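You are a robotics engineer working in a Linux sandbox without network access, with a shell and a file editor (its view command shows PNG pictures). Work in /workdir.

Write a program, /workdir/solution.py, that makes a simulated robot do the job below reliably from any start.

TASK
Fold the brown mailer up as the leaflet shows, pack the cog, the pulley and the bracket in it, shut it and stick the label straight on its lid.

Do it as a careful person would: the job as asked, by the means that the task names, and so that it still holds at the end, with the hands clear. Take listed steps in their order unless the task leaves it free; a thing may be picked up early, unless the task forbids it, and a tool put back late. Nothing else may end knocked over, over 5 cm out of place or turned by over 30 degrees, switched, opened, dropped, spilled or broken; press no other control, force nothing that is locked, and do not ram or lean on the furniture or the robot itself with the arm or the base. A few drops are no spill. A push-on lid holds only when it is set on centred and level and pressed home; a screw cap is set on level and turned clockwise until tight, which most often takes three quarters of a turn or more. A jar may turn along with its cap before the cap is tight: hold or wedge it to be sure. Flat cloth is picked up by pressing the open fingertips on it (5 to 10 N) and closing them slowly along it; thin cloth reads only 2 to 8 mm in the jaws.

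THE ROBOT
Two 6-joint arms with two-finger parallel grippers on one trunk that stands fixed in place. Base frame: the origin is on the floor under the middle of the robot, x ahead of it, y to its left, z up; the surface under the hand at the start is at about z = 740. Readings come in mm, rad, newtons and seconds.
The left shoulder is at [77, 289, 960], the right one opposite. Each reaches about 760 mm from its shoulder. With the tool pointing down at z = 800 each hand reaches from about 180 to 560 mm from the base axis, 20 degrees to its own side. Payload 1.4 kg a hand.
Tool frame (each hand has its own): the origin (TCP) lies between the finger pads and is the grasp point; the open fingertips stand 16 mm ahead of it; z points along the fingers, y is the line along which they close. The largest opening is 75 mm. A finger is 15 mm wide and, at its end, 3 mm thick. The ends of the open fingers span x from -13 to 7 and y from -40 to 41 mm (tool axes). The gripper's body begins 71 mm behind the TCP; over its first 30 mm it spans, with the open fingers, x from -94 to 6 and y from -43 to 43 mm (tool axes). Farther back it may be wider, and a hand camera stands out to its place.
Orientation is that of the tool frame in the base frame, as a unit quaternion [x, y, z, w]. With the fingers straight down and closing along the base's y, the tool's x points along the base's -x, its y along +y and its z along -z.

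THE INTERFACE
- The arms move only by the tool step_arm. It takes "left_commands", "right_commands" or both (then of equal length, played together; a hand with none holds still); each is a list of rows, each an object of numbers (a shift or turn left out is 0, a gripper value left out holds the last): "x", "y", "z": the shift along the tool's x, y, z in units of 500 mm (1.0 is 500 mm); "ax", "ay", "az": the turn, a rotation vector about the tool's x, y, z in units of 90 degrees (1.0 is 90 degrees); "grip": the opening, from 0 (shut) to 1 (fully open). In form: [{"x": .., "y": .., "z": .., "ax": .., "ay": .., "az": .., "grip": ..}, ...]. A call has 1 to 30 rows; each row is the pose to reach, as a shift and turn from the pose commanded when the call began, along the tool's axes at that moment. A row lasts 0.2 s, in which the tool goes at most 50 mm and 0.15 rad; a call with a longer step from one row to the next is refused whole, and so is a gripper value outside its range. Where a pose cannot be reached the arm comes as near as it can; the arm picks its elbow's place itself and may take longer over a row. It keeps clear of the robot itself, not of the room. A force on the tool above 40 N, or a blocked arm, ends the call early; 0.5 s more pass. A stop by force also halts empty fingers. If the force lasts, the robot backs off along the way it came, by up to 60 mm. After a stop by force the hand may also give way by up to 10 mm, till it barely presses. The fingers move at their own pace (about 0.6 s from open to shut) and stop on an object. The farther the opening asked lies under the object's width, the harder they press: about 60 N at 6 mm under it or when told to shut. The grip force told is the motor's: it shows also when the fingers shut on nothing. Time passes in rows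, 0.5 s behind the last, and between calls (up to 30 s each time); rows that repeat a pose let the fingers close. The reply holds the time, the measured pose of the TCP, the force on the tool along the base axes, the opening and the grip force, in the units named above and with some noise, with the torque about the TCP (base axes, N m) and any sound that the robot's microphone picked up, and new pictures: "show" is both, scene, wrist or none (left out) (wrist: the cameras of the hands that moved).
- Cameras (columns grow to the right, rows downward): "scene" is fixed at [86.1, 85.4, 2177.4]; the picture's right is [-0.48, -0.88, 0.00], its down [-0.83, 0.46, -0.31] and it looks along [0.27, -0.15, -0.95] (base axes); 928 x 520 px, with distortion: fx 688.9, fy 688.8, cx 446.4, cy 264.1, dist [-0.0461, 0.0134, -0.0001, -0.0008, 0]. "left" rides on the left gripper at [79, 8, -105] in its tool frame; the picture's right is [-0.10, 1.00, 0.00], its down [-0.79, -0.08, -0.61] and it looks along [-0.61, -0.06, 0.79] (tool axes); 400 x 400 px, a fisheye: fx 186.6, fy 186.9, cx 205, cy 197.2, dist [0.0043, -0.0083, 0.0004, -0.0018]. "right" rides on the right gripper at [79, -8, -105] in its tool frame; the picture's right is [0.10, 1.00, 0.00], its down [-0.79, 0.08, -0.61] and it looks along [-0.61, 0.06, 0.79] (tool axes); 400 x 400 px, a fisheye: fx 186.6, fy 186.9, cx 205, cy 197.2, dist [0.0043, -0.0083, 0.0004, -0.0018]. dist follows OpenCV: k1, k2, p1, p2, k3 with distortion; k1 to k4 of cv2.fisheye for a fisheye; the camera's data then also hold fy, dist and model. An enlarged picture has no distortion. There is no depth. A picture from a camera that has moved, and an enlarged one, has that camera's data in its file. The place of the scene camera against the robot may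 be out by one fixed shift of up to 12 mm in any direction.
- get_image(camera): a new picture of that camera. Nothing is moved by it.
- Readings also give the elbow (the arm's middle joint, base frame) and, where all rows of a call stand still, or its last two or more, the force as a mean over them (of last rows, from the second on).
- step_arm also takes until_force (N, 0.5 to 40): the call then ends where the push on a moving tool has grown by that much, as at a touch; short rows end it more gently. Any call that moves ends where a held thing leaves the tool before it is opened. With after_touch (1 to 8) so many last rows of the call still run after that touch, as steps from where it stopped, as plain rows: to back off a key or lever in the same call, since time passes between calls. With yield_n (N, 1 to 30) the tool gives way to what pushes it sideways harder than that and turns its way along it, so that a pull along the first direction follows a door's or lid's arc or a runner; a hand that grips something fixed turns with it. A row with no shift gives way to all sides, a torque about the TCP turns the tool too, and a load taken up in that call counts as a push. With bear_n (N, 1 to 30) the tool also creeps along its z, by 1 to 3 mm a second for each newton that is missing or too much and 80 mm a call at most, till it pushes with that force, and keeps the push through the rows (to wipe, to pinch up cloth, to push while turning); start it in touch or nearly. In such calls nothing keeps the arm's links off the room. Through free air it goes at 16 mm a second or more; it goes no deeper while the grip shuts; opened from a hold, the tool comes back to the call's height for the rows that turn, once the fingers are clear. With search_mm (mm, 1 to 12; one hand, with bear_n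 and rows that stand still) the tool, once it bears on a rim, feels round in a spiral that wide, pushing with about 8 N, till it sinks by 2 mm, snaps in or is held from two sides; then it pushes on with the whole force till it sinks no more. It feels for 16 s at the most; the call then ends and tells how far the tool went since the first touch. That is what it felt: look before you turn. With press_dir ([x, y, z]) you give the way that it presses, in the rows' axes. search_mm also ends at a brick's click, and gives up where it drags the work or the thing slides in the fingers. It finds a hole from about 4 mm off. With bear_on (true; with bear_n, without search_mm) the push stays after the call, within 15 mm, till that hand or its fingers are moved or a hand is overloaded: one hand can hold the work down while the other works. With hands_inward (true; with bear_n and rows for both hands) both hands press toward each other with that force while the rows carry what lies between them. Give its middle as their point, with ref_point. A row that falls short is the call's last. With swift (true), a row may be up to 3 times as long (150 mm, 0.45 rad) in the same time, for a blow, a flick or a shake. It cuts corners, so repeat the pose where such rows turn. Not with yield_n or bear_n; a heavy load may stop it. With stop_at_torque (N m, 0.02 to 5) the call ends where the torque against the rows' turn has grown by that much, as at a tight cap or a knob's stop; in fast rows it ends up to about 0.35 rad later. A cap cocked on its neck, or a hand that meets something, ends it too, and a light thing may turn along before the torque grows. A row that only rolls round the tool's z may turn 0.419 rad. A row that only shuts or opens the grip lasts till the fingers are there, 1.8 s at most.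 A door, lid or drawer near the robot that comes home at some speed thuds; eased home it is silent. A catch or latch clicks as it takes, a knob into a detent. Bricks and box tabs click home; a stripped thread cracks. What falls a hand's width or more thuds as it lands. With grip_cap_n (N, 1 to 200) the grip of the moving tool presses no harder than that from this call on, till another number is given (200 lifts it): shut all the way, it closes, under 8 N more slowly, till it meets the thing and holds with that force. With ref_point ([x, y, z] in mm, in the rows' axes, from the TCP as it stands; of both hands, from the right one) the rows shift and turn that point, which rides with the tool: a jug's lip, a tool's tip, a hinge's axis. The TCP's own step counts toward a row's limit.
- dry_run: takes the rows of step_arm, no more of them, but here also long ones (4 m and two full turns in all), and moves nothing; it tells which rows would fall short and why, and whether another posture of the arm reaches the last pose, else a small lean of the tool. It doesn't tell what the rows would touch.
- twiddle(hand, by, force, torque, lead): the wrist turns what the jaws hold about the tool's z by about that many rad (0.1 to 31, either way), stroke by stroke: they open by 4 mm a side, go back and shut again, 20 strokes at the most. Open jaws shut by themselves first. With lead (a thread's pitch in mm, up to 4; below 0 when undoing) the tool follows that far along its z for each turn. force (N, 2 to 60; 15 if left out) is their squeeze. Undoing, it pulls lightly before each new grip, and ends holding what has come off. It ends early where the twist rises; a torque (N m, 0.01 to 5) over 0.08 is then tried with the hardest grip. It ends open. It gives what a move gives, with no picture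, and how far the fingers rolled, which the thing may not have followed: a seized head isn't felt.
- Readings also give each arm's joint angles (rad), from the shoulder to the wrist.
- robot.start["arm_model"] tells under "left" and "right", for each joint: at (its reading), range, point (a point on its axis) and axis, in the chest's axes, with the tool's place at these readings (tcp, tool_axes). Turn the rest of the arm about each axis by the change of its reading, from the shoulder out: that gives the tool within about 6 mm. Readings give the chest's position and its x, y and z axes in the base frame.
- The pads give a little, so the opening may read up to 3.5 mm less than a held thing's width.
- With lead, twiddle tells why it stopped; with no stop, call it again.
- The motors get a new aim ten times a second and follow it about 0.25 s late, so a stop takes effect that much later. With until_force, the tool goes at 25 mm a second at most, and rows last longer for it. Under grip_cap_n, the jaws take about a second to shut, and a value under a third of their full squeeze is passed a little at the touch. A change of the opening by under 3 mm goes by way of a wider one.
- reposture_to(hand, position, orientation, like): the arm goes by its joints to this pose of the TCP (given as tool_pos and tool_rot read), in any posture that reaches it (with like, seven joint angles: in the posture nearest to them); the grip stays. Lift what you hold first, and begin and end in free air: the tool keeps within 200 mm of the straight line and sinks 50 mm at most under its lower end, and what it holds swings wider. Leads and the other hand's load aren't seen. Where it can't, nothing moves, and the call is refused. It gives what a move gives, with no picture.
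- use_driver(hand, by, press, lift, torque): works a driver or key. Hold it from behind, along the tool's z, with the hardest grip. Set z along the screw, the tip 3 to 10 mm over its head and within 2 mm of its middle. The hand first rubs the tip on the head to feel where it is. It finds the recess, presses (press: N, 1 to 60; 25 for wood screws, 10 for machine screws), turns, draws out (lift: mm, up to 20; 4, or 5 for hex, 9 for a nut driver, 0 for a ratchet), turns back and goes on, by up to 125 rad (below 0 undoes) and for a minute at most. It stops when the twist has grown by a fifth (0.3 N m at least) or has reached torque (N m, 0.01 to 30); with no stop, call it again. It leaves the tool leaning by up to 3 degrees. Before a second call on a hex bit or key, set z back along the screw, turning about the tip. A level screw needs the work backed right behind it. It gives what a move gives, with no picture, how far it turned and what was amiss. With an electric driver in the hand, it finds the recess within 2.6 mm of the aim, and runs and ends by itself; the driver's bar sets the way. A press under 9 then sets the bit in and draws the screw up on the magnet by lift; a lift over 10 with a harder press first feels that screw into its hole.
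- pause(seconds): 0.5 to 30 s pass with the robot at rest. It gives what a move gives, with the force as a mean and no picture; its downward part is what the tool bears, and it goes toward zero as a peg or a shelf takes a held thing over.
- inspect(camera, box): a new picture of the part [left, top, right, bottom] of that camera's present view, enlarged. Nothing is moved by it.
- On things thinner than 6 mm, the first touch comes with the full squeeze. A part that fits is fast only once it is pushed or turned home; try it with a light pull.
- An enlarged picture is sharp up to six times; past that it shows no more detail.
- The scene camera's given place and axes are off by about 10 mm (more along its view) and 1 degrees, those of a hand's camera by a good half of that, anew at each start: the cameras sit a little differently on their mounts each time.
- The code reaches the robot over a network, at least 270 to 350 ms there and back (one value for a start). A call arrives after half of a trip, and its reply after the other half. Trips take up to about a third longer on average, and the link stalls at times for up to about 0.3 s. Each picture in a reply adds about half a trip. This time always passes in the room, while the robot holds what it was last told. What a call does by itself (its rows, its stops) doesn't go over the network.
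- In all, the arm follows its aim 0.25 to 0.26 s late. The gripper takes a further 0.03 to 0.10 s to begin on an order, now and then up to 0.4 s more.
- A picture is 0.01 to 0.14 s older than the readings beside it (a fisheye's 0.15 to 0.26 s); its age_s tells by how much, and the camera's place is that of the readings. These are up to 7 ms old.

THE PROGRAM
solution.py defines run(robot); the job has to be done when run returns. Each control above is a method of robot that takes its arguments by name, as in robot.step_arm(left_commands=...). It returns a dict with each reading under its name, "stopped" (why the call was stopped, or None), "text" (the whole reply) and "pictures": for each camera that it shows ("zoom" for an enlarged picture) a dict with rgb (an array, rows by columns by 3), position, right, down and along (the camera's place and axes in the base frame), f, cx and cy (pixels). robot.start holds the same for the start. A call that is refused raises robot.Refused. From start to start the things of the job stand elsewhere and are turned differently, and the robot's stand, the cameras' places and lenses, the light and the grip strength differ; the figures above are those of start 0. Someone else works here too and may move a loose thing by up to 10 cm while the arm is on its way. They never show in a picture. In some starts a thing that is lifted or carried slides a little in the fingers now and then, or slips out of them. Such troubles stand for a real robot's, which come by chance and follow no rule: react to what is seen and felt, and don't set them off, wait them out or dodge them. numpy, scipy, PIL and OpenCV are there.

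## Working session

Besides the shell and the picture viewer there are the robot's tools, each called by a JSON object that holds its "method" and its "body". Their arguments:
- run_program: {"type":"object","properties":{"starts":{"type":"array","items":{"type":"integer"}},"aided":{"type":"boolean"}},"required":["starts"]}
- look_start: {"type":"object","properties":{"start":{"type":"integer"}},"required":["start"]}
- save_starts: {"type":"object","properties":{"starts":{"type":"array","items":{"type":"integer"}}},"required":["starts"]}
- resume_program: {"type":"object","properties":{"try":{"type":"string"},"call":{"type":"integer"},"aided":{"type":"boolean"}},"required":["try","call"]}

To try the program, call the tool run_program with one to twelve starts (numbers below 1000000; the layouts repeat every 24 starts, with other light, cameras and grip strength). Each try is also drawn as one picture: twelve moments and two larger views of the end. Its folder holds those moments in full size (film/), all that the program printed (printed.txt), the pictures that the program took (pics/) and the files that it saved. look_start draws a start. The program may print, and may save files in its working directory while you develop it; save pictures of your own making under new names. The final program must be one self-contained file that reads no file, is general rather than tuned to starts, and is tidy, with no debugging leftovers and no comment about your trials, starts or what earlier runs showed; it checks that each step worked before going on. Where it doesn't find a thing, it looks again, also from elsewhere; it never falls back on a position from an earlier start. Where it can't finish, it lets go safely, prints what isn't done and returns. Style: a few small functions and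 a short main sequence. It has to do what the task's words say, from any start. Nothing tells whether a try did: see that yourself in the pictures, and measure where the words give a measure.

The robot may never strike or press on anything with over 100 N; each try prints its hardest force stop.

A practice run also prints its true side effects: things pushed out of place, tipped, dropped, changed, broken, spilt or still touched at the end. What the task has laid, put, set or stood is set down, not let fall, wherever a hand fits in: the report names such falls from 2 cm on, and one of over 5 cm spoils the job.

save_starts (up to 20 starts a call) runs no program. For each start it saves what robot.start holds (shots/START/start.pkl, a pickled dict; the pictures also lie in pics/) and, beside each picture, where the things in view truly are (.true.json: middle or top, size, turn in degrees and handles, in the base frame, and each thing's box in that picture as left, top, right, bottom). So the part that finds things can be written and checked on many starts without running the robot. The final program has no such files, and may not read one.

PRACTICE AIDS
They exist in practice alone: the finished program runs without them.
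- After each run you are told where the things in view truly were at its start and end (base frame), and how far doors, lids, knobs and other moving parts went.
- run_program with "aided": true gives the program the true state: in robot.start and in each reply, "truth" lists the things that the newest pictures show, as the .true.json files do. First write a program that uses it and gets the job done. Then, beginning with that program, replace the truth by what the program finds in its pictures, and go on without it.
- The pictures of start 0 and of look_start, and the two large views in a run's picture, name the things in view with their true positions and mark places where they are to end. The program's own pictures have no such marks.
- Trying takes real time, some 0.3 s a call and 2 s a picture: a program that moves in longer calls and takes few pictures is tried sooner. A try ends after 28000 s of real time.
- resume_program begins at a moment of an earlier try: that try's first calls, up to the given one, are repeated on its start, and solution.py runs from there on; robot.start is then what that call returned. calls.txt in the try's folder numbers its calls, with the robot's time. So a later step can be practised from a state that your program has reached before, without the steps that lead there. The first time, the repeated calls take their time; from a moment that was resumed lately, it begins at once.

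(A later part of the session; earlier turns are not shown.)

```bash
cd /workdir/dev; cat kin.py box.py arm.py
```

```text
import cv2
import numpy as np
from scipy.spatial.transform import Rotation as Rot

# ---------------------------------------------------------------- geometry
HANDS = ('left', 'right')
SIDE = {'left': 1.0, 'right': -1.0}
EX, EY, EZ = np.eye(3)
TIP = np.array([0.0, 0.0, 16.0])            # middle of the shut fingertips, tool frame


def vec(*v):
    return np.array(v, float)


def unit(v):
    v = np.asarray(v, float)
    return v / np.linalg.norm(v, axis=-1, keepdims=True)


def rotation(rotvec):
    return cv2.Rodrigues(np.asarray(rotvec, float))[0]


def rotvec(R):
    half = vec(R[2, 1] - R[1, 2], R[0, 2] - R[2, 0], R[1, 0] - R[0, 1]) / 2
    sin, cos = np.linalg.norm(half), (np.trace(R) - 1) / 2
    return half * np.arctan2(sin, cos) / max(sin, 1e-30) if cos > -0.99 else Rot.from_matrix(R).as_rotvec()


def turn(axis, degrees):
    return rotation(np.asarray(axis, float) * np.radians(degrees))


def frame(R=np.eye(3), p=(0, 0, 0)):
    T = np.eye(4)
    T[:3, :3], T[:3, 3] = R, p
    return T


def inverse(T):
    return frame(T[:3, :3].T, -T[:3, :3].T @ T[:3, 3])


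def apply(T, points):
    return np.asarray(points, float) @ T[:3, :3].T + T[:3, 3]


def about(point, axis, degrees):
    R = turn(axis, degrees)
    return frame(R, point - R @ point)


def nudge(six):
    return frame(rotation(six[3:6]), six[:3])


def blend(A, B, t):
    R = A[:3, :3] @ rotation(t * rotvec(A[:3, :3].T @ B[:3, :3]))
    return frame(R, A[:3, 3] + t * (B[:3, 3] - A[:3, 3]))


def aim(z, x):
    """Tool axes with the fingers along z and the camera side as near to x as can be."""
    z = unit(z)
    x = unit(np.asarray(x, float) - z * np.dot(x, z))
    return np.column_stack([x, np.cross(z, x), z])


def wrap(degrees, period=360.0):
    return (degrees + period / 2) % period - period / 2


# ---------------------------------------------------------------- arm kinematics
Q_REST = vec(0, 0, np.pi / 2, np.pi / 2, np.pi / 2, 0)
Q_LOW = vec(-2.583, -1.536, 0.035, -1.536, 0.035, -2.059)
Q_HIGH = vec(3.019, 2.059, 3.054, 1.536, 3.107, 2.059)


def chain(hand, q):
    """Frames of the six links and of the fingertips at joint angles q."""
    s = SIDE[hand]
    y = 300 * s
    joints = (((60, y, 919), -s * EZ), ((80, y, 960), EY), ((80, y, 1224), EY),
              ((325, y, 1284), EY), ((325, y, 1210), s * EX), ((325, y, 1175), s * EZ))
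    T, points, axes = np.eye(4), [], []
    for (p, axis), angle in zip(joints, np.degrees(q - Q_REST)):
        points.append(apply(T, p))
        axes.append(T[:3, :3] @ axis)
        T = T @ about(vec(*p), axis, angle)
    tips = T @ frame(np.diag([-1.0, 1, -1]), (281, y, 1043.7 - TIP[2]))
    return np.array(points), np.array(axes), tips


def jacobian(points, axes, p):
    return np.vstack([np.cross(axes, p - points).T, axes.T])


def solve_arm(hand, T, q=None):
    """Joint angles that put the fingertips at T, and by how much (rad) they stay inside their ranges."""
    if q is None:
        d = T[:3, 3] - 170 * T[:3, 2] - 44 * T[:3, 0] - vec(60, 300 * SIDE[hand], 0)
        q = vec(-SIDE[hand] * np.arctan2(d[1], d[0]), 0.6, 1.6, 0.8, np.pi / 2, 0)
    for _ in range(60):
        points, axes, now = chain(hand, q)
        error = np.r_[(T[:3, 3] - now[:3, 3]) / 300, rotvec(T[:3, :3] @ now[:3, :3].T)]
        if np.abs(error).max() < 1e-4:
            q[5] = wrap(q[5], 2 * np.pi)
            return q, min((q - Q_LOW).min(), (Q_HIGH - q).min(), q[2] - 0.3)
        J = jacobian(points, axes, now[:3, 3]) / vec(300, 300, 300, 1, 1, 1)[:, None]
        step = np.linalg.solve(J.T @ J + 1e-3 * np.eye(6), J.T @ error)
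        q = q + step / max(1.0, np.abs(step).max() / 0.4)
    return q, -1.0
from kin import *
import cv2
from scipy.optimize import least_squares

# ---------------------------------------------------------------- the mailer
# Box frame: origin on the table under the middle of the floor panel, x to the right wall, y to the lid.
TABLE = 740.0
CARD = 2.8
HALF_LENGTH, HALF_DEPTH, WALL = 93.2, 51.5, 68.0
EAR_FOLD, WING_FOLD, LID_FOLD, TUCK_FOLD = 89.9, 82.2, 119.5, 219.3


def mirrored(points, sx, sy):
    points = np.array(points, float) * (sx, sy)
    return points if sx * sy > 0 else points[::-1]


def both_halves(right_half):
    return np.vstack([right_half, mirrored(right_half, -1, 1)])


def cut_panels():
    """Each panel of the flat blank: its parent, a point on its crease, the crease's axis and its outline."""
    ear = [(89.9, 54.4), (133, 54.4), (136.8, 58), (136.8, 100.9), (112.5, 115.3), (89.9, 116.9)]
    wing = [(82.2, 121.6), (91.4, 122.7), (101.2, 126.1), (111.2, 132.1), (120.9, 140), (130.5, 150.5),
            (140.4, 163.6), (140.4, 190.8), (82.2, 212.1)]
    notch = [(0, -108.2), (6, -109.3), (9.6, -113), (10.9, -119.3)]
    panels = {
        'floor': (None, None, None, both_halves([(HALF_LENGTH, -HALF_DEPTH), (HALF_LENGTH, HALF_DEPTH)])),
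        'front': ('floor', (0, -HALF_DEPTH), -EX, both_halves(notch + [(90.5, -119.3), (90.5, -HALF_DEPTH)])[:-1]),
        'back': ('floor', (0, HALF_DEPTH), EX, both_halves([(90.5, HALF_DEPTH), (90.5, LID_FOLD)])),
        'lid': ('back', (0, LID_FOLD), EX, both_halves([(WING_FOLD, LID_FOLD), (WING_FOLD, TUCK_FOLD)])),
        'tuck': ('lid', (0, TUCK_FOLD), EX, both_halves(
            [(77, TUCK_FOLD), (77, 256.6), (75.4, 266), (69.8, 274.6), (61.4, 280.2), (51.6, 282.1)])),
    }
    for s, side in ((-1, 'left'), (1, 'right')):
        def add(name, parent, fold, outline, sy=1):
            panels[f'{side} {name}'] = (parent, (s * fold, 0), -s * EY, mirrored(outline, s, sy))
        add('front ear', 'front', EAR_FOLD, ear, -1)
        add('back ear', 'back', EAR_FOLD, ear)
        add('outer', 'floor', HALF_LENGTH, [(93.2, -52.7), (161.3, -52.7), (161.3, 52.7), (93.2, 52.7)])
        add('top', f'{side} outer', 161.3, [(161.3, -49), (168.1, -48.7), (168.1, 48.7), (161.3, 49)])
        add('inner', f'{side} top', 168.1, [(168.1, -48.7), (232.5, -45.6), (232.5, -9.7), (235.4, -8.4),
                                            (235.4, 8.4), (232.5, 9.7), (232.5, 45.6), (168.1, 48.7)])
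        add('wing', 'lid', WING_FOLD, wing)
    return panels


PANELS = cut_panels()


def panel_frames(folds):
    """Where each panel's flat coordinates go, in the box frame, with the creases at these angles."""
    frames = {'floor': np.eye(4)}
    for name, (parent, point, axis, _) in list(PANELS.items())[1:]:
        frames[name] = frames[parent] @ about(vec(*point, CARD / 2), axis, folds.get(name, 0.0))
    return frames


def on_blank(points):
    return np.array([any(cv2.pointPolygonTest(np.float32(panel[3]), (float(x), float(y)), False) >= 0
                         for panel in PANELS.values()) for x, y in points])


def rim(outline, step):
    """Points spread along a counter-clockwise outline, and their outward normals."""
    points, normals = [], []
    for a, b in zip(outline, np.roll(outline, -1, 0)):
        n = int(np.linalg.norm(b - a) / step)
        for t in (np.arange(n) + 0.5) / max(n, 1):
            points.append(a + t * (b - a))
            normals.append(unit((b[1] - a[1], a[0] - b[0])))
    return np.reshape(points, (-1, 2)), np.reshape(normals, (-1, 2))


def blank_rim():
    points, normals = map(np.vstack, zip(*(rim(panel[3], 5) for panel in PANELS.values())))
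    free = ~on_blank(points + normals) & ~on_blank(points + 10 * normals)
    return np.pad(points[free], ((0, 0), (0, 1))), np.pad(normals[free], ((0, 0), (0, 1)))


RIM, RIM_NORMALS = blank_rim()
from cam import *
from typing import NamedTuple

# ---------------------------------------------------------------- the arms
OPEN = 75.0
STIFFNESS = vec(80, 80, 80, 10, 10, 10)             # N m a radian
FRICTION = vec(.004, .007, .004, .004, .004, .004)  # rad by which a joint trails its command
# Prior spread of an arm's errors: its base, joint zeros, sag under gravity, play, and the camera's mount.
ERROR_SPREAD = np.array([[4, 4, 4, .012, .015, .012], [.012, .012, .012, .04, .03, .03],
                         [0, .001, .001, .005, .005, 0], [0, 0, 0, .002, .002, 0], [6, 6, 8, .008, .008, .008]])


class Failed(Exception):
    """A step that could not be brought about."""


def gravity_torques(hand, q):
    points, axes, tips = chain(hand, q)
    centres = np.array([points[0], (points[1] + points[2]) / 2, (points[2] + points[3]) / 2, points[4], points[5],
                        apply(tips, (-44, 0, -85))])
    weights = vec(0, 1.47, 0.98, 0.47, 0.4, 0.75) * 9.81e-3
    arms = np.array([weights[j:] @ (centres[j:] - points[j]) for j in range(6)])
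    return arms[:, 0] * axes[:, 1] - arms[:, 1] * axes[:, 0]


def true_tips(hand, q, errors, load=None):
    """Where the fingertips really are when the motors read q."""
    load = gravity_torques(hand, q) if load is None else load
    foot = frame(p=(60, 300 * SIDE[hand], 900))
    bent = q + errors[1] + errors[2] * load + errors[3] * np.tanh(load / 0.1)
    return foot @ nudge(errors[0]) @ inverse(foot) @ chain(hand, bent)[2]


class Step(NamedTuple):
    """A point of a path: the fingertips' pose, the jaws' opening and the push (N, base axes). None keeps the last."""
    pose: np.ndarray = None
    grip: float = None
    push: np.ndarray = None


FREE = np.zeros(3)


class Hand:
    """One arm: its calibration, its last command and its last readings. Poses are those of the fingertips."""

    def __init__(self, name, start):
        self.name, self.side = name, SIDE[name]
        self.errors = np.zeros_like(ERROR_SPREAD)
        self.friction = FRICTION
        self.read(start)
        self.mount = inverse(self.reading) @ View(start['pictures'][name]).pose
        self.grip = self.opening
        self.anchor()

    def read(self, reply):
        def get(key):
            return reply[f'{self.name}_{key}']
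        self.reading = frame(Rot.from_quat(get('tool_rot')).as_matrix(), get('tool_pos')) @ frame(p=TIP)
        self.q = solve_arm(self.name, self.reading, np.delete(get('joint angles'), 2))[0]
        self.opening = get('opening')
        self.force = np.array(reply.get(f'{self.name}_mean force', get('ft_force')))

    def anchor(self, q=None):
        self.goal_q = self.command_q = self.q if q is None else q
        self.push, self.lead = FREE, np.zeros(6)

    @property
    def pose(self):
        return true_tips(self.name, self.q, self.errors)

    @property
    def goal(self):
        return true_tips(self.name, self.goal_q, self.errors)

    @property
    def camera(self):
        return self.pose @ self.mount @ nudge(self.errors[4])

    def joints(self, T, q=None):
        """The motor angles at which the fingertips really are at T, and their margin to the joints' ends."""
        if q is None:
            q = solve_arm(self.name, T)[0]
        for _ in range(2):
            q, margin = solve_arm(self.name, chain(self.name, q)[2] @ inverse(true_tips(self.name, q, self.errors)) @ T, q)
        return q, margin

    def margin(self, *poses):
        return min(self.joints(T)[1] for T in poses)

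    def plan(self, path, speed):
        """One (motor angles, opening, push) a row along a path of steps, at this speed (mm a second)."""
        rows, now, q = [], Step(self.goal, self.grip, self.push), self.goal_q
        for to in path:
            to = Step(*(a if b is None else b for a, b in zip(now, to if isinstance(to, Step) else Step(to))))
            strain = np.linalg.norm(to.push - now.push)
            angle = np.linalg.norm(rotvec(now.pose[:3, :3].T @ to.pose[:3, :3])) + 0.025 * strain
            length = np.linalg.norm(to.pose[:3, 3] - now.pose[:3, 3]) + 2 * strain
            n = int(max(max(length, 80 * angle) / (0.2 * speed), angle / 0.12, abs(to.grip - now.grip) / min(25, 0.2 * speed))) + 1
            for t in np.arange(1, n + 1) / n:
                q, margin = self.joints(blend(now.pose, to.pose, t), q)
                if margin < -0.02:
                    raise Failed(f'the {self.name} arm cannot reach {np.round(to.pose[:3, 3])} {q.round(2)}')
                rows.append(np.r_[q, now.grip + t * (to.grip - now.grip), now.push + t * (to.push - now.push)])
            now = to
        return rows

    def advance(self, row):
        """Take up a planned row. The command runs ahead of it by the joints' friction and by their give under the push."""
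        q, self.grip, self.push = row[:6], row[6], row[7:]
        self.lead = np.clip(self.lead + 3 * (q - self.goal_q), -self.friction, self.friction)
        points, axes, tips = chain(self.name, q)
        give = self.push @ jacobian(points, axes, tips[:3, 3])[:3] / 1000 / STIFFNESS
        self.goal_q, self.command_q = q, np.clip(q + self.lead + give, Q_LOW + 0.005, Q_HIGH - 0.005)

    def commands(self, rows):
        def tcp():
            return chain(self.name, self.command_q)[2] @ frame(p=-TIP)
        origin, commands = inverse(tcp()), []
        for row in rows:
            jaws = {} if row[6] == self.grip else {'grip': float(np.clip(row[6] / OPEN, 0, 1))}
            self.advance(row)
            T = origin @ tcp()
            values = [*T[:3, 3] / 500, *rotvec(T[:3, :3]) / (np.pi / 2)]
            commands.append(dict(zip(('x', 'y', 'z', 'ax', 'ay', 'az'), map(float, values)), **jaws))
        return commands


class Rig:
    """The robot with both hands and the scene camera, in the frame of the table."""

    def __init__(self, robot):
        self.robot = robot
        self.left, self.right = self.hands = [Hand(name, robot.start) for name in HANDS]
        self.scene = View(robot.start['pictures']['scene'])

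    def take(self, reply):
        for hand in self.hands:
            hand.read(reply)
        return reply

    def move(self, hand, *path, **options):
        return self.move_both({hand: path}, **options)

    def move_both(self, paths, speed=150, **options):
        """Follow one path for each hand, all ending together. Tells whether they were followed to the end."""
        plans = {hand: hand.plan(path, speed) for hand, path in paths.items()}
        n = max(map(len, plans.values()))
        plans = {hand: [plan[((i + 1) * len(plan) - 1) // n] for i in range(n)] for hand, plan in plans.items()}
        for first in range(0, n, 30):
            rows = {f'{hand.name}_commands': hand.commands(plan[first:first + 30]) for hand, plan in plans.items()}
            reply = self.take(self.robot.step_arm(**rows, **options))
            halted = [hand for hand in plans if reply['stopped'] or f'{hand.name} hand out of reach' in reply['text']]
            for hand in halted:
                hand.anchor()
            if halted:
                return False
        return True

    def jump(self, hand, T):
        """Go through free air by the joints."""
        q = hand.joints(T)[0]
        tcp = chain(hand.name, q)[2] @ frame(p=-TIP)
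        self.take(self.robot.reposture_to(hand=hand.name, position=tcp[:3, 3].tolist(),
                                          orientation=Rot.from_matrix(tcp[:3, :3]).as_quat().tolist(),
                                          like=np.insert(q, 2, 0).tolist()))
        hand.anchor(q)

    def wait(self, seconds=0.5):
        self.take(self.robot.pause(seconds=seconds))

    def hand_view(self, hand):
        return View(self.robot.get_image(camera=hand.name)['pictures'][hand.name], hand.camera)

    def scene_view(self, points=None):
        """A picture from the scene camera, enlarged to these points if any are given."""
        if points is None:
            return View(self.robot.get_image(camera='scene')['pictures']['scene'], self.scene.pose)
        pixels, size = self.scene.project(points), vec(*self.scene.rgb.shape[1::-1])
        low, high = np.clip(pixels.min(0), 0, size - 20), np.clip(pixels.max(0), 20, size)
        picture = self.robot.inspect(camera='scene', box=[int(v) for v in (*low, *high)])['pictures']['zoom']
        return View(picture, self.scene.pose)
```

```bash
cd /workdir/dev; cat fold.py exp.py design.py shape.py
```

```text
from calib import *

# ---------------------------------------------------------------- handling the mailer
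def posture(point, heading, pitch=0.0, bank=0.0, part=(0, 0, 0)):
    """A pose of the right hand: camera toward heading, leaning that way by pitch and to the right of it by bank.
    This part of the hand (fingertip frame) lies at the point."""
    axes = turn(EZ, heading) @ turn(EY, pitch) @ turn(EX, bank) @ np.diag([1.0, -1, -1])
    return frame(axes, point) @ frame(p=-vec(*part))


def arc(centre, radius, degrees, start, toward=EZ):
    return vec(*centre) + radius * (np.cos(np.radians(degrees)) * start + np.sin(np.radians(degrees)) * toward)


def sweep(first, last, step=10.0):
    return np.linspace(first, last, int(abs(last - first) / step) + 2)


class Mailer:
    def __init__(self, rig, pose):
        self.rig, self.pose, self.folds = rig, pose, {}

    def path(self, hand, steps):
        """Steps given for the right hand in the box frame, as this hand has to take them."""
        flip = np.diag([-hand.side, 1, 1, 1])
        steps = [step if isinstance(step, Step) else Step(step) for step in steps]
        return [Step(None if pose is None else self.pose @ flip @ pose @ np.diag([1, -hand.side, 1, 1]), grip,
                     None if push is None else (self.pose @ flip)[:3, :3] @ vec(*push)) for pose, grip, push in steps]

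    def move(self, hand, *steps, **options):
        return self.rig.move(hand, *self.path(hand, steps), **options)

    def move_both(self, paths, **options):
        return self.rig.move_both({hand: self.path(hand, steps) for hand, steps in paths.items()}, **options)

    def press(self, hand, pose, grip, force, height=25):
        self.move(hand, Step(frame(p=height * EZ) @ pose, grip))
        self.move(hand, pose, Step(push=-force * EZ), speed=60)

    def release(self, hand, height=40):
        self.rig.move(hand, Step(push=FREE), frame(p=height * EZ) @ hand.goal, speed=100)

    def slide(self, target, spots, force=9.0):
        """Press both hands on these spots (box frame) and slide the blank toward a pose."""
        start, hands = self.pose, self.rig.hands
        def step(hand, t, height=2.0, press=force):
            at, ahead = (apply(blend(start, target, u), (*spots[hand], height)) for u in (t, t + 0.01))
            return Step(frame(aim((0.25, -0.3 * hand.side, -1), (-1, hand.side, 0)), at), 0.0, press * (0.55 * unit(ahead - at) - EZ))
        self.rig.move_both({hand: [step(hand, 0, 30, 0)] for hand in hands})
        self.rig.move_both({hand: [step(hand, 0, press=0), Step(push=-force * EZ), *(step(hand, t) for t in np.linspace(0, 1, 7)),
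                                   Step(push=-force * EZ), Step(push=FREE), step(hand, 1, 30, 0)] for hand in hands}, speed=50)
        self.pose = target
from shape import *
from fold import *
import traceback
def restore(S,path):
    rig=Rig.__new__(Rig);rig.robot=S
    rig.hands,rig.scene,B,G=pickle.load(open(path,'rb'));rig.left,rig.right=rig.hands
    for h in rig.hands:
        if not hasattr(h,'goal_q'): h.friction=FRICTION;h.anchor(h.command_q)
    return rig,B,G
def store(rig,B,G): pickle.dump((rig.hands,rig.scene,B,G),open(f'state{rig.robot.n}.pkl','wb'));rig.robot.log('stored')
def runner(go,n0):
    def run(robot):
        S=Spy(robot,n0)
        try: go(S)
        except Exception: S.log(' '.join(l.strip().replace('File "/workdir/','') for l in traceback.format_exc().split('\n')[2:] if not l.startswith('    '))[-600:])
    return run
def gap(rig):
    g=arm_gap(*[parts(h.name,h.q,h.opening) for h in rig.hands]);return f'gap {g[0]:.0f} {g[1]}/{g[2]}'
def body_gap(ps):
    A,n=cloud([p for p in ps if p[0] not in('upper','elbow')]);d=np.maximum(A[:,0]-162,A[:,2]-860);k=d.argmin();return d[k],n[k]
def table_gap(ps):
    A,n=cloud([p for p in ps if p[0][:3] not in('upp','elb')]);d=A[:,2]-TABLE+5*np.isin(n,('f+0','f-0'));k=d.argmin();return d[k],n[k]
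def both_gaps(ps,pc):
    w=lambda P:[p for p in P if p[0] in('l4','j5','fore')];a=arm_gap(*map(w,pc))
    return [arm_gap(*ps),arm_gap(*pc)+('cmd',),(a[0]-20,a[1],a[2],'cmd')]
class Dry(Rig):
    """offline: follows goals exactly, reports clearances"""
    def move_both(self,paths,speed=150,**o):
        import inspect
        fr=[f for f in inspect.stack() if 'exp.py' not in f.filename and 'arm.py' not in f.filename and f.function not in ('move','move_both','press','release')][0]
        plans={h:h.plan(p,max(speed,100)) for h,p in paths.items()};n=max(map(len,plans.values()))
        g=(99,);b=(99,);t=(99,);m=9
        for i in range(n):
            for h,p in plans.items(): h.advance(p[((i+1)*len(p)-1)//n]);h.q=h.goal_q;h.opening=h.grip;m=min(m,(h.command_q-Q_LOW).min(),(Q_HIGH-h.command_q).min())
            if i%2 and i<n-1: continue
            ps=[parts(h.name,h.q,h.grip) for h in self.hands];pc=[parts(h.name,h.command_q,h.grip) for h in self.hands]
            g=min(g,*both_gaps(ps,pc));b=min(b,*map(body_gap,pc));t=min(t,*[table_gap(parts(h.name,h.q,h.grip,h.goal)) for h in self.hands])
        w=[f'{k} {v[0]:.0f} {" ".join(v[1:])}' for k,v,l in (('arms',g,10),('body',b,8),('table',t,1)) if v[0]<l]+([f'margin {m:.2f}'] if m<.08 else [])
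        if w: print(f'{fr.function}:{fr.lineno}',w)
        return True
    def jump(self,h,T):
        q,m=h.joints(T);assert m>0,'jump unreachable';h.q=q;h.anchor(q)
    def wait(self,s=0): pass
    def scene_view(self,p=None): pass
    def hand_view(self,h): pass
class DrySpy:
    n=0;dry=True;truth=[]
    def log(s,*a): pass
    def state(s): return ''
    changes=state
class Lab:
    def __init__(s,S,path):
        s.S=S;s.rig,s.B,s.G=restore(S,path);s.dry=isinstance(S,DrySpy);s.folds={}
        if s.dry: s.rig.__class__=Dry
    def P(s,p,z=-EZ,x=-EY,o=(0,0,0)): return s.B@frame(aim(z,x),p)@frame(p=-np.array(o,float))
    def F(s,*f): return s.B[:3,:3]@vec(*f)
    def rep(s,tag,h,o=(0,0,0)):
        I=inverse(s.B);f=lambda v:' '.join(f'{x:.0f}' for x in v)
        s.S.log(tag,'goal',f(apply(I@h.goal,o)),'| is',f(apply(I@h.pose,o)),'| F',' '.join(f'{x:.1f}' for x in h.force@s.B[:3,:3]),'|',s.S.state())
    def look(s,c=(0,0,0),r=130):
        if s.dry: return
        v=s.rig.scene_view(apply(s.B,vec(*c)+r*np.array([(-1,-1,0),(1,1,0),(-1,1,0),(1,-1,0)])))
        s.B=s.G@true_box(s.S.truth,False);s.folds.update(true_folds(s.S.truth));return v
    def store(s):
        if not s.dry: store(s.rig,s.B,s.G)

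class LabBox(Mailer):
    def __init__(s,S,path):
        s.S=S;s.rig,s.pose,s.G=restore(S,path);s.dry=isinstance(S,DrySpy);s.folds={}
        if isinstance(s.G,tuple): s.G,s.folds=s.G
        if s.dry: s.rig.__class__=Dry
    def rep(s,tag,h,part=(0,0,0)):
        I=np.diag([-h.side,1,1,1])@inverse(s.pose);f=lambda v:' '.join(f'{x:.0f}' for x in v);o=vec(*part)*(1,-h.side,1)
        s.S.log(tag,f(apply(I@h.goal,o)),'|',f(apply(I@h.pose,o)),'| F',' '.join(f'{x:.1f}' for x in I[:3,:3]@h.force),'|',s.S.changes())
    def look(s,c=(0,0,0),r=130,tag='look'):
        if s.dry: return
        v=s.rig.scene_view(apply(s.pose,vec(*c)+r*np.array([(-1,-1,0),(1,1,0),(-1,1,0),(1,-1,0)])))
        s.pose=s.G@true_box(s.S.truth,False);s.folds.update(s.S.folds);s.S.log(tag,s.S.changes());return v
    def store(s):
        if not s.dry: store(s.rig,s.pose,(s.G,s.folds))
from exp import *
def poly_dist(P,poly):
    a=poly;d=np.roll(poly,-1,0)-a;w=P[:,None]-a;t=np.clip((w*d).sum(2)/np.maximum((d*d).sum(1),1e-9),0,1)
    dist=np.linalg.norm(w-t[...,None]*d,axis=2).min(1)
    cr=((a[:,1]>P[:,None,1])!=(a[:,1]+d[:,1]>P[:,None,1]))&(w[...,0]<d[:,0]*w[...,1]/np.where(d[:,1]==0,1e-9,d[:,1]))
    return np.where(cr.sum(1)%2==1,0,dist)
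def panel_gaps(ps,B,folds,touch=()):
    A,n=cloud([p for p in ps if p[0] not in('upper','elbow')]);A=apply(inverse(B),A);Fr=panel_frames(folds);out=[]
    tip=np.isin(n,('f+0','f-0'));fing=np.char.startswith(n,'f+')|np.char.startswith(n,'f-')
    for k,p in PANELS.items():
        Q=apply(inverse(Fr[k]),A);Q[:,2]-=CARD/2;lo,hi=p[3].min(0)-30,p[3].max(0)+30
        m=(np.abs(Q[:,2])<30)&np.all((Q[:,:2]>lo)&(Q[:,:2]<hi),1)
        if k in touch: m&=~tip
        if k+'!' in touch: m&=~fing
        if abs(Fr[k][2,2]-1)<1e-3 and abs(Fr[k][2,3])<1: continue
        if not m.any(): continue
        d=np.hypot(poly_dist(Q[m,:2],p[3]),Q[m,2])-CARD/2+(8 if k in touch else 0);i=d.argmin();out.append((d[i],f'{n[m][i]}~{k}'))
    return out
def check(B,Sl,Sr,folds,touch=(),touchl=()):
    out=[];pp=[];pc=[]
    for h,St,t in (('left',Sl,touchl),('right',Sr,touch)):
        if St is None: continue
        flip=np.diag([-SIDE[h],1,1,1]);T=flip@St.pose@np.diag([1,-SIDE[h],1,1]);g=St.grip or 0
        q,m=solve_arm(h,B@T)
        if m==-1: return [(-100-np.linalg.norm((chain(h,q)[2]-B@T)[:3,3]),h[0]+':unreach')],[]
        p,a,tp=chain(h,q);qc=q if St.push is None else q+((B@flip)[:3,:3]@vec(*St.push))@jacobian(p,a,tp[:3,3])[:3]/1000/STIFFNESS
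        ps=parts(h,q,g);pp.append(ps);pc.append(parts(h,qc,g));b=min(body_gap(ps),body_gap(pc[-1]));tb=table_gap([p for p in ps if p[0][-1] not in '01'])
        mm=np.r_[np.min([q-Q_LOW,Q_HIGH-q,qc-Q_LOW,Q_HIGH-qc],0),min(q[2],qc[2])-.6];j=np.argmin(mm)
        out+=[(mm[j]*100,f'{h[0]}:J{j+1}'),(b[0],f'{h[0]}:{b[1]}~robot'),(tb[0],f'{h[0]}:{tb[1]}~table')]+[(d,h[0]+':'+n) for d,n in panel_gaps(ps,B,folds,t)]
    if len(pp)==2: out+=[(g[0]-3,'/'.join(g[1:])) for g in both_gaps(pp,pc)]
    return sorted(out),pp
def show(out,n=4): return ', '.join(f'{k} {d:.0f}' for d,k in out[:n])
def render(B,pp,folds,az,el,size=330,scale=.6,c=(0,20,90),extra=()):
    Rv=turn(EX,-90+el)@turn(EZ,-az);im=np.full((size,size,3),235,np.uint8);zb=np.full((size,size),-1e9);I=inverse(B)
    def poly(V,col):
        W=(V-vec(*c))@Rv.T;nn=sum(np.cross(W[i]-W[0],W[i+1]-W[0]) for i in range(1,len(W)-1));l=np.linalg.norm(nn)
        if l<1e-6: return
        nn/=l;px=np.c_[size/2+W[:,0]*scale,size/2-W[:,1]*scale];m=np.zeros((size,size),np.uint8);cv2.fillPoly(m,[np.int32(px)],1)
        if len(V)>3: cv2.polylines(m,[np.int32(px)],True,2)
        v,u=np.nonzero(m);z=np.clip(W[0,2]-(nn[0]*((u-size/2)/scale-W[0,0])+nn[1]*((size/2-v)/scale-W[0,1]))/(nn[2] if abs(nn[2])>1e-3 else 1e-3),W[:,2].min(),W[:,2].max())
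        k=z>zb[v,u];zb[v[k],u[k]]=z[k];im[v[k],u[k]]=np.outer(np.where(m[v[k],u[k]]==2,.3,.5+.5*abs(nn@unit((.3,.5,.8)))),col)
    Fr=panel_frames(folds)
    for k,p in PANELS.items(): poly(apply(Fr[k],np.c_[p[3],np.full(len(p[3]),1.4)]),(90,160,220))
    for ps,col in zip(pp,((230,150,120),(130,200,130))):
        for n,cv,T in ps:
            V=apply(I@T,cv.v)
            for t in cv.tri: poly(V[t],col if n!='cam' else (60,60,230))
    return im
def search(fn,x0,sig,iters=150,cap=18,seed=0):
    rng=np.random.default_rng(seed);x0=vec(*x0);sig=vec(*sig)
    def cost(x):
        c=0.3*np.sum(((x-x0)/np.maximum(sig,1e-9))**2)
        for k in fn(x): c+=sum(max(0,cap-d)**2 for d,_ in check(*k)[0])/10
        return c
    x=x0.copy();best=cost(x)
    for i in range(iters):
        y=x+sig*rng.normal(size=len(x))*(rng.random(len(x))<.5)*rng.choice([1,.5,.2]);c=cost(y)
        if c<best: x,best=y,c
    x=x.round();print('x',x,'cost',round(best,1));report(fn(x));return x
def report(keys,out=None,views=((20,35),)):
    ims=[]
    for k in keys:
        o,pp=check(*k);print('  ',show(o))
        if out: ims.append(np.vstack([render(k[0],pp,k[3],*v) for v in views]))
    if out: cv2.imwrite(out,np.hstack(ims))
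from dbg import *
from scipy.spatial import ConvexHull, cKDTree
def boxpts(x,y,z): return np.array([(a,b,c) for a in x for b in y for c in z],float)
def cyl(a,b,r,n=12):
    a,b=vec(*a),vec(*b);M=aim(b-a,(.3,.5,.81))
    ring=np.array([M@(r*np.cos(t),r*np.sin(t),0) for t in np.arange(n)*2*np.pi/n]);return np.vstack([a+ring,b+ring])
SEC=[(0,-6,2.8),(-20,-22,7.5),(-50,-48,19),(-63,-92,26),(-75,-92,26)]
def links(hand,q):
    s=SIDE[hand];y=300*s
    joints = (((60, y, 919), -s * EZ), ((80, y, 960), EY), ((80, y, 1224), EY),((325, y, 1284), EY), ((325, y, 1210), s * EX), ((325, y, 1175), s * EZ))
    T=np.eye(4);o=[]
    for (p,a),an in zip(joints,np.degrees(q-Q_REST)):
        T=T@about(vec(*p),a,an);o.append(T@frame(p=(0,y,0)))
    return o
class Cv:
    def __init__(s,pts,step=8):
        h=ConvexHull(pts);s.v=pts;s.tri=h.simplices;s.n=h.equations[:,:3];s.eq=np.unique(h.equations.round(5),axis=0)
        P=[]
        for t in pts[h.simplices]:
            n=int(max(np.linalg.norm(t-np.roll(t,1,0),axis=1))/step)+1
            P+=[(i*t[0]+j*t[1]+(n-i-j)*t[2])/n for i in range(n+1) for j in range(n+1-i)]
        P=np.array(P);_,i=np.unique(np.round(P/(step*.7)),axis=0,return_index=True);s.p=np.vstack([P[i],pts])
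FING={sg:[Cv(np.vstack([boxpts((a[1],6),(0,sg*a[2]),(a[0],)),boxpts((b[1],6),(0,sg*b[2]),(b[0],))]),4 if a[0]==0 else 7) for a,b in zip(SEC,SEC[1:])] for sg in (-1,1)}
TOOL={'body':Cv(boxpts((-94,6),(-45,45),(-95,-75))),'motor':Cv(cyl((-44,0,-95),(-44,0,-212),29))}
CAM={h:{'cam':Cv(boxpts((73,97),(8*SIDE[h]-11,8*SIDE[h]+11),(-140,-116))),'stalk':Cv(cyl((-15,0,-130),(80,8*SIDE[h],-130),5,4))} for h in HANDS}
ARM={'j5':(3,Cv(cyl((345,0,1210),(400,0,1210),30))),'l4':(3,Cv(np.vstack([cyl((325,-32,1284),(325,32,1284),30),boxpts((365,390),(-25,25),(1235,))]))),
     'fore':(2,Cv(np.vstack([cyl((120,0,1284),(300,0,1284),28)]),14)),'elbow':(2,Cv(np.vstack([cyl((80,-45,1224),(80,45,1224),35),cyl((125,-35,1280),(125,35,1280),30)]),14)),'upper':(1,Cv(cyl((80,0,960),(80,0,1224),35),20))}
def parts(hand,q,grip,T=None):
    Ls=links(hand,q);T0=chain(hand,q)[2];T=T0 if T is None else T;C=T@inverse(T0)
    o=[(f'f{"+" if sg>0 else "-"}{i}',c,T@frame(p=(0,sg*grip/2,0))) for sg in FING for i,c in enumerate(FING[sg])]
    o+=[(n,c,T) for n,c in {**TOOL,**CAM[hand]}.items()]
    return o+[(n,c,C@Ls[i]) for n,(i,c) in ARM.items()]
def cloud(ps): return np.vstack([apply(T,c.p) for n,c,T in ps]),np.concatenate([[n]*len(c.p) for n,c,T in ps])
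def arm_gap(a,b):
    A,na=cloud(a);B,nb=cloud(b);d,i=cKDTree(A).query(B,distance_upper_bound=80);k=d.argmin()
    return (d[k],na[i[k]],nb[k]) if d[k]<80 else (80,'','')
```

```bash
cd /workdir/dev; cat cam.py calib.py dbg.py; cat ../t14.py; cat ../tile.py
```

```text
from box import *

# ---------------------------------------------------------------- pictures
class View:
    """A picture with its lens and the pose of its camera."""

    def __init__(self, picture, pose=None):
        self.rgb = picture['rgb'].astype(np.float32)
        self.focal = vec(picture['f'], picture.get('fy', picture['f']))
        self.centre = vec(picture['cx'], picture['cy'])
        self.dist = np.asarray(picture.get('dist', np.zeros(5)), float)
        self.fisheye = picture.get('model') == 'fisheye'
        axes = np.column_stack([picture[k] for k in ('right', 'down', 'along')])
        self.pose = frame(Rot.from_matrix(axes).as_matrix(), picture['position']) if pose is None else pose

    def project(self, points, pose=None):
        p = apply(inverse(self.pose if pose is None else pose), points)
        k = self.dist
        if self.fisheye:
            r = np.hypot(p[..., 0], p[..., 1]) + 1e-9
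            a = np.arctan2(r, p[..., 2])
            a2 = np.minimum(a * a, 1.8)
            xy = p[..., :2] * (a * (1 + a2 * (k[0] + a2 * (k[1] + a2 * (k[2] + a2 * k[3])))) / r)[..., None]
        else:
            x, y = p[..., 0] / p[..., 2], p[..., 1] / p[..., 2]
            r2 = np.minimum(x * x + y * y, 3.0)
            s = 1 + r2 * (k[0] + r2 * (k[1] + r2 * k[4]))
            xy = np.stack([x * s + 2 * k[2] * x * y + k[3] * (r2 + 2 * x * x),
                           y * s + k[2] * (r2 + 2 * y * y) + 2 * k[3] * x * y], -1)
        return xy * self.focal + self.centre

    def holds(self, pixels, margin=3):
        size = vec(*self.rgb.shape[1::-1])
        inside = np.all((pixels >= margin) & (pixels <= size - 1 - margin), -1)
        if self.fisheye:
            inside &= np.linalg.norm(pixels - self.centre, axis=-1) < size[0] / 2 - margin
        return inside

    def chroma(self, blur=0.8):
        log = np.log(cv2.GaussianBlur(self.rgb, (0, 0), blur) + 4)
        return log[..., :2] - log[..., 1:]


def sample(image, pixels):
    return cv2.remap(image, np.float32(pixels), None, cv2.INTER_LINEAR, borderMode=cv2.BORDER_REPLICATE)


def across(view, points, along, outward):
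    """Pixels of edge points, and the picture's directions across the edge, pointing outward."""
    at = view.project(points)
    t = view.project(points + 0.5 * along) - at
    n = unit(np.column_stack([t[:, 1], -t[:, 0]]) + 1e-9)
    sign = np.sign(np.sum(n * (view.project(points + 0.5 * outward) - at), 1))
    return at, n * sign[:, None]


def step_along(score, at, normals, reach, width):
    """Where along each line a score map falls from high to low, and how clearly."""
    s = np.arange(-reach - width, reach + width + 0.01, 0.5)
    total = np.cumsum(sample(score, at[:, None] + normals[:, None] * s[None, :, None]), 1)
    w = int(2 * width)
    drop = (2 * total[:, w:-w] - total[:, :-2 * w] - total[:, 2 * w:]) / w
    return peak(drop, s[w:-w] + 0.25)


def peak(rows, s):
    i = np.clip(rows.argmax(1), 1, rows.shape[1] - 2)
    a, b, c = (rows[np.arange(len(rows)), i + d] for d in (-1, 0, 1))
    shift = np.clip(0.5 * (a - c) / np.minimum(a - 2 * b + c, -1e-9), -1, 1)
    return s[i] + shift * (s[1] - s[0]), np.where((b >= a) & (b >= c), b, 0.0)


def sharpest(view, at, normals, reach):
    """Where along each line the colour changes most, and by how much."""
    s = np.arange(-reach - 1, reach + 1.01, 0.5)
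    line = sample(view.rgb, at[:, None] + normals[:, None] * s[None, :, None])
    change = np.linalg.norm(line[:, 4:] - line[:, :-4], axis=2) / (np.linalg.norm(line.mean(1), axis=1)[:, None] + 20)
    return peak(change, s[2:-2])


def card_colour(view, box):
    grid = np.mgrid[-80:81:10, -90:200:10].reshape(2, -1).T
    pixels = view.project(apply(box, np.pad(grid, ((0, 0), (0, 1)))))
    pixels = pixels[view.holds(pixels)][None]
    lit = sample(view.rgb, pixels)[0, :, 0] > 70
    return np.median(sample(view.chroma(), pixels)[0][lit], 0)


def card_map(view, colour):
    d = (view.chroma() - colour) / vec(0.05, 0.11)
    return np.float32(1 / (1 + np.sum(d * d, -1) ** 2)) * (view.rgb[..., 0] > 35)


def blank_edges(view, box, card, reach):
    """Points of the flat blank's outline (box frame), the pixels where they show, and the edge's normals there."""
    eye = apply(inverse(box), view.pose[:3, 3])
    far_side = np.sum((eye - RIM) * RIM_NORMALS, 1) < 0
    points = RIM + np.outer(far_side, CARD * EZ)
    outward = RIM_NORMALS @ box[:3, :3].T
    at, normals = across(view, apply(box, points), np.cross(EZ, outward), outward)
    offset, clear = step_along(card, at, normals, reach, max(3, reach // 2))
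    found = at + normals * offset[:, None]
    if reach <= 4:
        offset, change = sharpest(view, found, normals, 1.5)
        found, clear = found + normals * offset[:, None], clear * (change > 0)
    beyond = sample(view.rgb, (found + 3 * normals)[None])[0]
    within = sample(view.rgb, (found - 3 * normals)[None])[0]
    good = (clear > 0.4) & view.holds(found, 6) & (beyond[:, 0] > 0.7 * within[:, 0])
    return points[good], found[good], normals[good]


def edge_errors(view, pose, box, edges):
    points, found, normals = edges
    return np.sum((view.project(apply(box, points), pose) - found) * normals, 1)


def place_camera(view, box, reaches=(24, 16, 12, 8, 6, 4, 3, 3)):
    """Move the view's camera till the flat blank at this pose fits the picture. Gives the edges that agree."""
    first = view.pose
    for reach in reaches:
        edges = blank_edges(view, box, card_map(view, card_colour(view, box)), reach)
        def errors(six):
            return np.r_[edge_errors(view, first @ nudge(six), box, edges) / (reach / 8), six / vec(8, 8, 8, .08, .08, .08)]
        start = inverse(first) @ view.pose
        fit = least_squares(errors, np.r_[start[:3, 3], rotvec(start[:3, :3])], loss='cauchy', x_scale=vec(1, 1, 1, .005, .005, .005))
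        view.pose = first @ nudge(fit.x)
    agree = np.abs(edge_errors(view, view.pose, box, edges)) < 1.2
    return tuple(e[agree] for e in edges)
from arm import *

# ---------------------------------------------------------------- calibration
FINGER_ENDS = np.array([(5.5, -38.7, -0.4), (5.5, 38.7, -0.4)])


def table_pose(x, y, yaw):
    return frame(turn(EZ, yaw), (x, y, TABLE))


def yaw_of(T):
    return np.degrees(np.arctan2(T[1, 0], T[0, 0]))


def finger_ends(view):
    """Pixels of the ends of the two open fingers, in a view posed in the frame of the fingertips."""
    grey = cv2.GaussianBlur(view.rgb[..., 0], (0, 0), 0.7)
    found = []
    for end in FINGER_ENDS:
        at, root = view.project([end, end + vec(0, np.sign(end[1]) * 6, -45)])
        size = np.linalg.norm(at - root)
        rows, columns = np.indices(grey.shape)
        pixels = np.stack([columns, rows], -1)
        near = np.linalg.norm(pixels - at, axis=-1) < size
        dark, light = np.percentile(grey[near], (3, 60))
        _, parts, stats, _ = cv2.connectedComponentsWithStats(np.uint8(near & (grey < (dark + light) / 2)))
        finger = pixels[parts == 1 + stats[1:, cv2.CC_STAT_AREA].argmax()]
        way = (at - root) / size
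        reach = finger @ way
        last = finger[reach > reach.max() - size / 12].mean(0)
        found.append(last + way * (reach.max() + 0.4 - last @ way))
    return np.array(found)


def see_fingers(rig, hand):
    """An enlarged view of the open fingertips, its pose against the hand's camera, and their pixels in it."""
    whole = rig.robot.get_image(camera=hand.name)['pictures'][hand.name]
    u, v = View(whole, hand.mount).project(FINGER_ENDS).mean(0)
    zoom = View(rig.robot.inspect(camera=hand.name, box=[int(x) for x in (u - 72, v - 72, u + 72, v + 72)])['pictures']['zoom'])
    swing = frame(View(whole).pose[:3, :3].T @ zoom.pose[:3, :3])
    zoom.pose = hand.mount @ swing
    return zoom, swing, finger_ends(zoom)


def fit_arms(hands, sights, fingers, box):
    """Fit both arms' errors and the blank's pose to the camera poses seen against the blank, and to the fingertips."""
    size = ERROR_SPREAD.size
    loads = {hand: [gravity_torques(hand.name, q) for q, _ in sights[hand]] for hand in hands}
    known = {}

    def tips_for(hand, errors):
        key = (hand.name, errors[:4].tobytes())
        if key not in known:
            known[key] = [true_tips(hand.name, q, errors, load) for (q, _), load in zip(sights[hand], loads[hand])]
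        return known[key]

    def unpack(x):
        errors = [x[3 + i * size:3 + (i + 1) * size].reshape(ERROR_SPREAD.shape) * ERROR_SPREAD for i in range(len(hands))]
        return box @ frame(turn(EZ, x[2]), (x[0], x[1], 0)), errors

    def residuals(x):
        blank, all_errors = unpack(x)
        out = [x[3:]]
        for hand, errors in zip(hands, all_errors):
            mount = hand.mount @ nudge(errors[4])
            for tips, (_, camera) in zip(tips_for(hand, errors), sights[hand]):
                gap = inverse(tips) @ blank @ camera @ inverse(mount)
                out += [gap[:3, 3] / 0.7, rotvec(gap[:3, :3]) / 0.003]
            view, swing, pixels = fingers[hand]
            out.append((view.project(FINGER_ENDS, mount @ swing) - pixels).ravel() / view.focal[0] / 0.002)
        return np.concatenate(out)

    fit = least_squares(residuals, np.zeros(3 + len(hands) * size), loss='soft_l1', f_scale=2, max_nfev=15)
    blank, all_errors = unpack(fit.x)
    for hand, errors in zip(hands, all_errors):
        hand.errors = errors
    return blank, fit.fun[len(hands) * size:]
from cam import *
import json,pickle,os,sys
np.set_printoptions(precision=2,suppress=True,linewidth=200)
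NAMES={'front wall':'front','back wall':'back','lid':'lid','tuck flap':'tuck'}
for s in HANDS: NAMES.update({f'{s} front ear':f'{s} front ear',f'{s} back ear':f'{s} back ear',f'{s} outer wall':f'{s} outer',f'{s} wall top':f'{s} top',f'{s} inner wall':f'{s} inner',f'{s} lid wing':f'{s} wing'})
PIV={'front':(0,-51.5),'back':(0,51.5),'lid':(0,119.5),'tuck':(0,219.3)}
for sg,s in ((-1,'left'),(1,'right')): PIV.update({f'{s} front ear':(sg*89.9,-86.3),f'{s} back ear':(sg*89.9,86.3),f'{s} outer':(sg*93.2,0),f'{s} top':(sg*161.3,0),f'{s} inner':(sg*168.1,0),f'{s} wing':(sg*82.1,167.7)})
def true_folds(truth):
    return {NAMES[t['name'][13:]]:t['now'] for t in truth if 'now' in t and t['name'].startswith('brown')}
def true_box(truth,flat=True):
    m=[t for t in truth if t['name']=='brown mailer'][0]
    A=[(0,0)];B=[m['centre'][:2]]
    for t in truth:
        if 'pivot' in t and t['name'].startswith('brown'):
            n=NAMES[t['name'][13:]]
            if flat or PANELS[n][0]=='floor': A.append(PIV[n]);B.append(t['pivot'][:2])
    A=np.pad(np.array(A,float),((0,0),(0,1)));B=np.array(B)
    f=lambda x:frame(turn(EZ,x[2]),(x[0],x[1],TABLE))
    r=least_squares(lambda x:np.r_[(apply(f(x),A)[:,:2]-B).ravel(),x[2]-m['yaw']],[*m['centre'][:2],m['yaw']])
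    return f(r.x)
def xyyaw(B): return np.r_[B[:2,3],np.degrees(np.arctan2(B[1,0],B[0,0]))]
def draw_box(view,box,folds={},s=2,im=None,col=(0,255,255)):
    if im is None: im=cv2.resize(view.rgb[...,::-1].astype(np.uint8),None,fx=s,fy=s,interpolation=cv2.INTER_CUBIC)
    F=panel_frames(folds)
    for n,p in PANELS.items():
        o=p[3]; pts=np.vstack([a+np.linspace(0,1,8)[:,None]*(b-a) for a,b in zip(o,np.roll(o,-1,0))])
        px=view.project(apply(box@F[n],np.c_[pts,np.full(len(pts),CARD/2)]))
        cv2.polylines(im,[np.int32(((px+.5)*s-.5)*16)],True,col,1,cv2.LINE_AA,4)
    return im

class Spy:
    """wraps the robot: counts calls, logs"""
    def __init__(s,robot,n0=0):
        s._r=robot; s.start=robot.start; s.Refused=robot.Refused; s.n=n0; s.last=robot.start; s.truth=robot.start.get('truth',[])
        s.folds={};s.told={}
        s.f=open('log.txt','a'); s.full=open('full.txt','a')
    def __getattr__(s,name):
        def call(**kw):
            r=getattr(s._r,name)(**kw); s.n+=1; s.last=r
            if 'truth' in r: s.truth=r['truth'];s.folds.update(true_folds(s.truth))
            s.full.write(f'#{s.n} {name} '+str({k:(len(v) if 'commands' in k else v) for k,v in kw.items()})+'\n'+r['text']+'\n'+s.state()+'\n'); s.full.flush()
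            if r.get('stopped'): s.log('STOPPED',r['stopped'])
            for l in r['text'].split('\n'):
                if 'sound' in l or 'heard' in l or 'out of reach' in l: s.log(l.replace('out of reach, approached as far as the arm can','OOR'))
            return r
        return call
    def state(s):
        m=[t for t in s.truth if t['name']=='brown mailer']
        ab=lambda k:''.join(w[0] for w in k.split()).upper() if ' ' in k else k
        return (f"box{[int(x) for x in m[0]['centre']]} {m[0]['yaw']:.0f} t{m[0]['tilt']:.0f} " if m else '')+' '.join(f'{ab(k)}={v:.0f}' for k,v in sorted(true_folds(s.truth).items()) if abs(v)>.5)
    def changes(s):
        m=[t for t in s.truth if t['name']=='brown mailer']
        ab=lambda k:''.join(w[0] for w in k.split()).upper() if ' ' in k else k
        now={ab(k):v for k,v in s.folds.items()}
        if m: now.update(X=m[0]['centre'][0],Y=m[0]['centre'][1],Z=m[0]['centre'][2]-741,yaw=m[0]['yaw'],tilt=m[0]['tilt'])
        ch={k:v for k,v in now.items() if abs(v-s.told.get(k,0))>1.2};s.told.update(ch)
        return ' '.join(f'{k}={v:.0f}' for k,v in sorted(ch.items()))
    def log(s,*a):
        print(f'#{s.n}',*a,file=s.f,flush=True)
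import sys; sys.path.insert(0,'dev')
from design import *
def back(x):
    la,lp,lb,hx,hy,h0,h1,b1=x
    for X in (350,410):
      B=table_pose(X,0,-90);H=Step(posture((hx,hy,3),la,lp,lb,(6,0,0)),0,(0,0,-21))
      for a in (0,55):
        yield B,H,Step(posture(arc((89.9,82,0),47,a,EX),-90,8,-7,(6,-25,0)),50,turn(-EY,max(0,a-15))@vec(-9,0,0)),{'right back ear':a},('right back ear',)
      for a in (0,45,95):
        t=a/95
        yield B,H,Step(posture(arc((96,51.5,3),52,a,EY),h0+(h1-h0)*t,0,-65+(b1+65)*t,(0,-20,0)),40,(0,0,0)),{'right back ear':35,'back':a},('right back ear!','back')
x=search(back,(-10,35,20,15,15,-90,-80,-60),(20,10,10,5,3,5,5,10),iters=80)
report([*back(x)][:5],'v/d.png',((40,30),))
import sys,cv2,numpy as np,glob
def tile(files,out,cols=2,w=928):
    ims=[]
    for f in files:
        im=cv2.imread(f) if isinstance(f,str) else f
        im=cv2.resize(im,(w,int(im.shape[0]*w/im.shape[1])),interpolation=cv2.INTER_AREA)
        if isinstance(f,str): cv2.putText(im,f.split('/')[-1],(4,16),0,0.55,(0,255,255),1,cv2.LINE_AA)
        ims.append(im)
    rows=[]
    for i in range(0,len(ims),cols):
        r=ims[i:i+cols]; h=max(m.shape[0] for m in r)
        r=[np.pad(m,((0,h-m.shape[0]),(0,0),(0,0))) for m in r]
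        while len(r)<cols: r.append(np.zeros((h,w,3),np.uint8))
        rows.append(np.hstack(r))
    cv2.imwrite(out,np.vstack(rows))
if __name__=='__main__':
    tile(sys.argv[4:],sys.argv[1],int(sys.argv[2]),int(sys.argv[3]))
```

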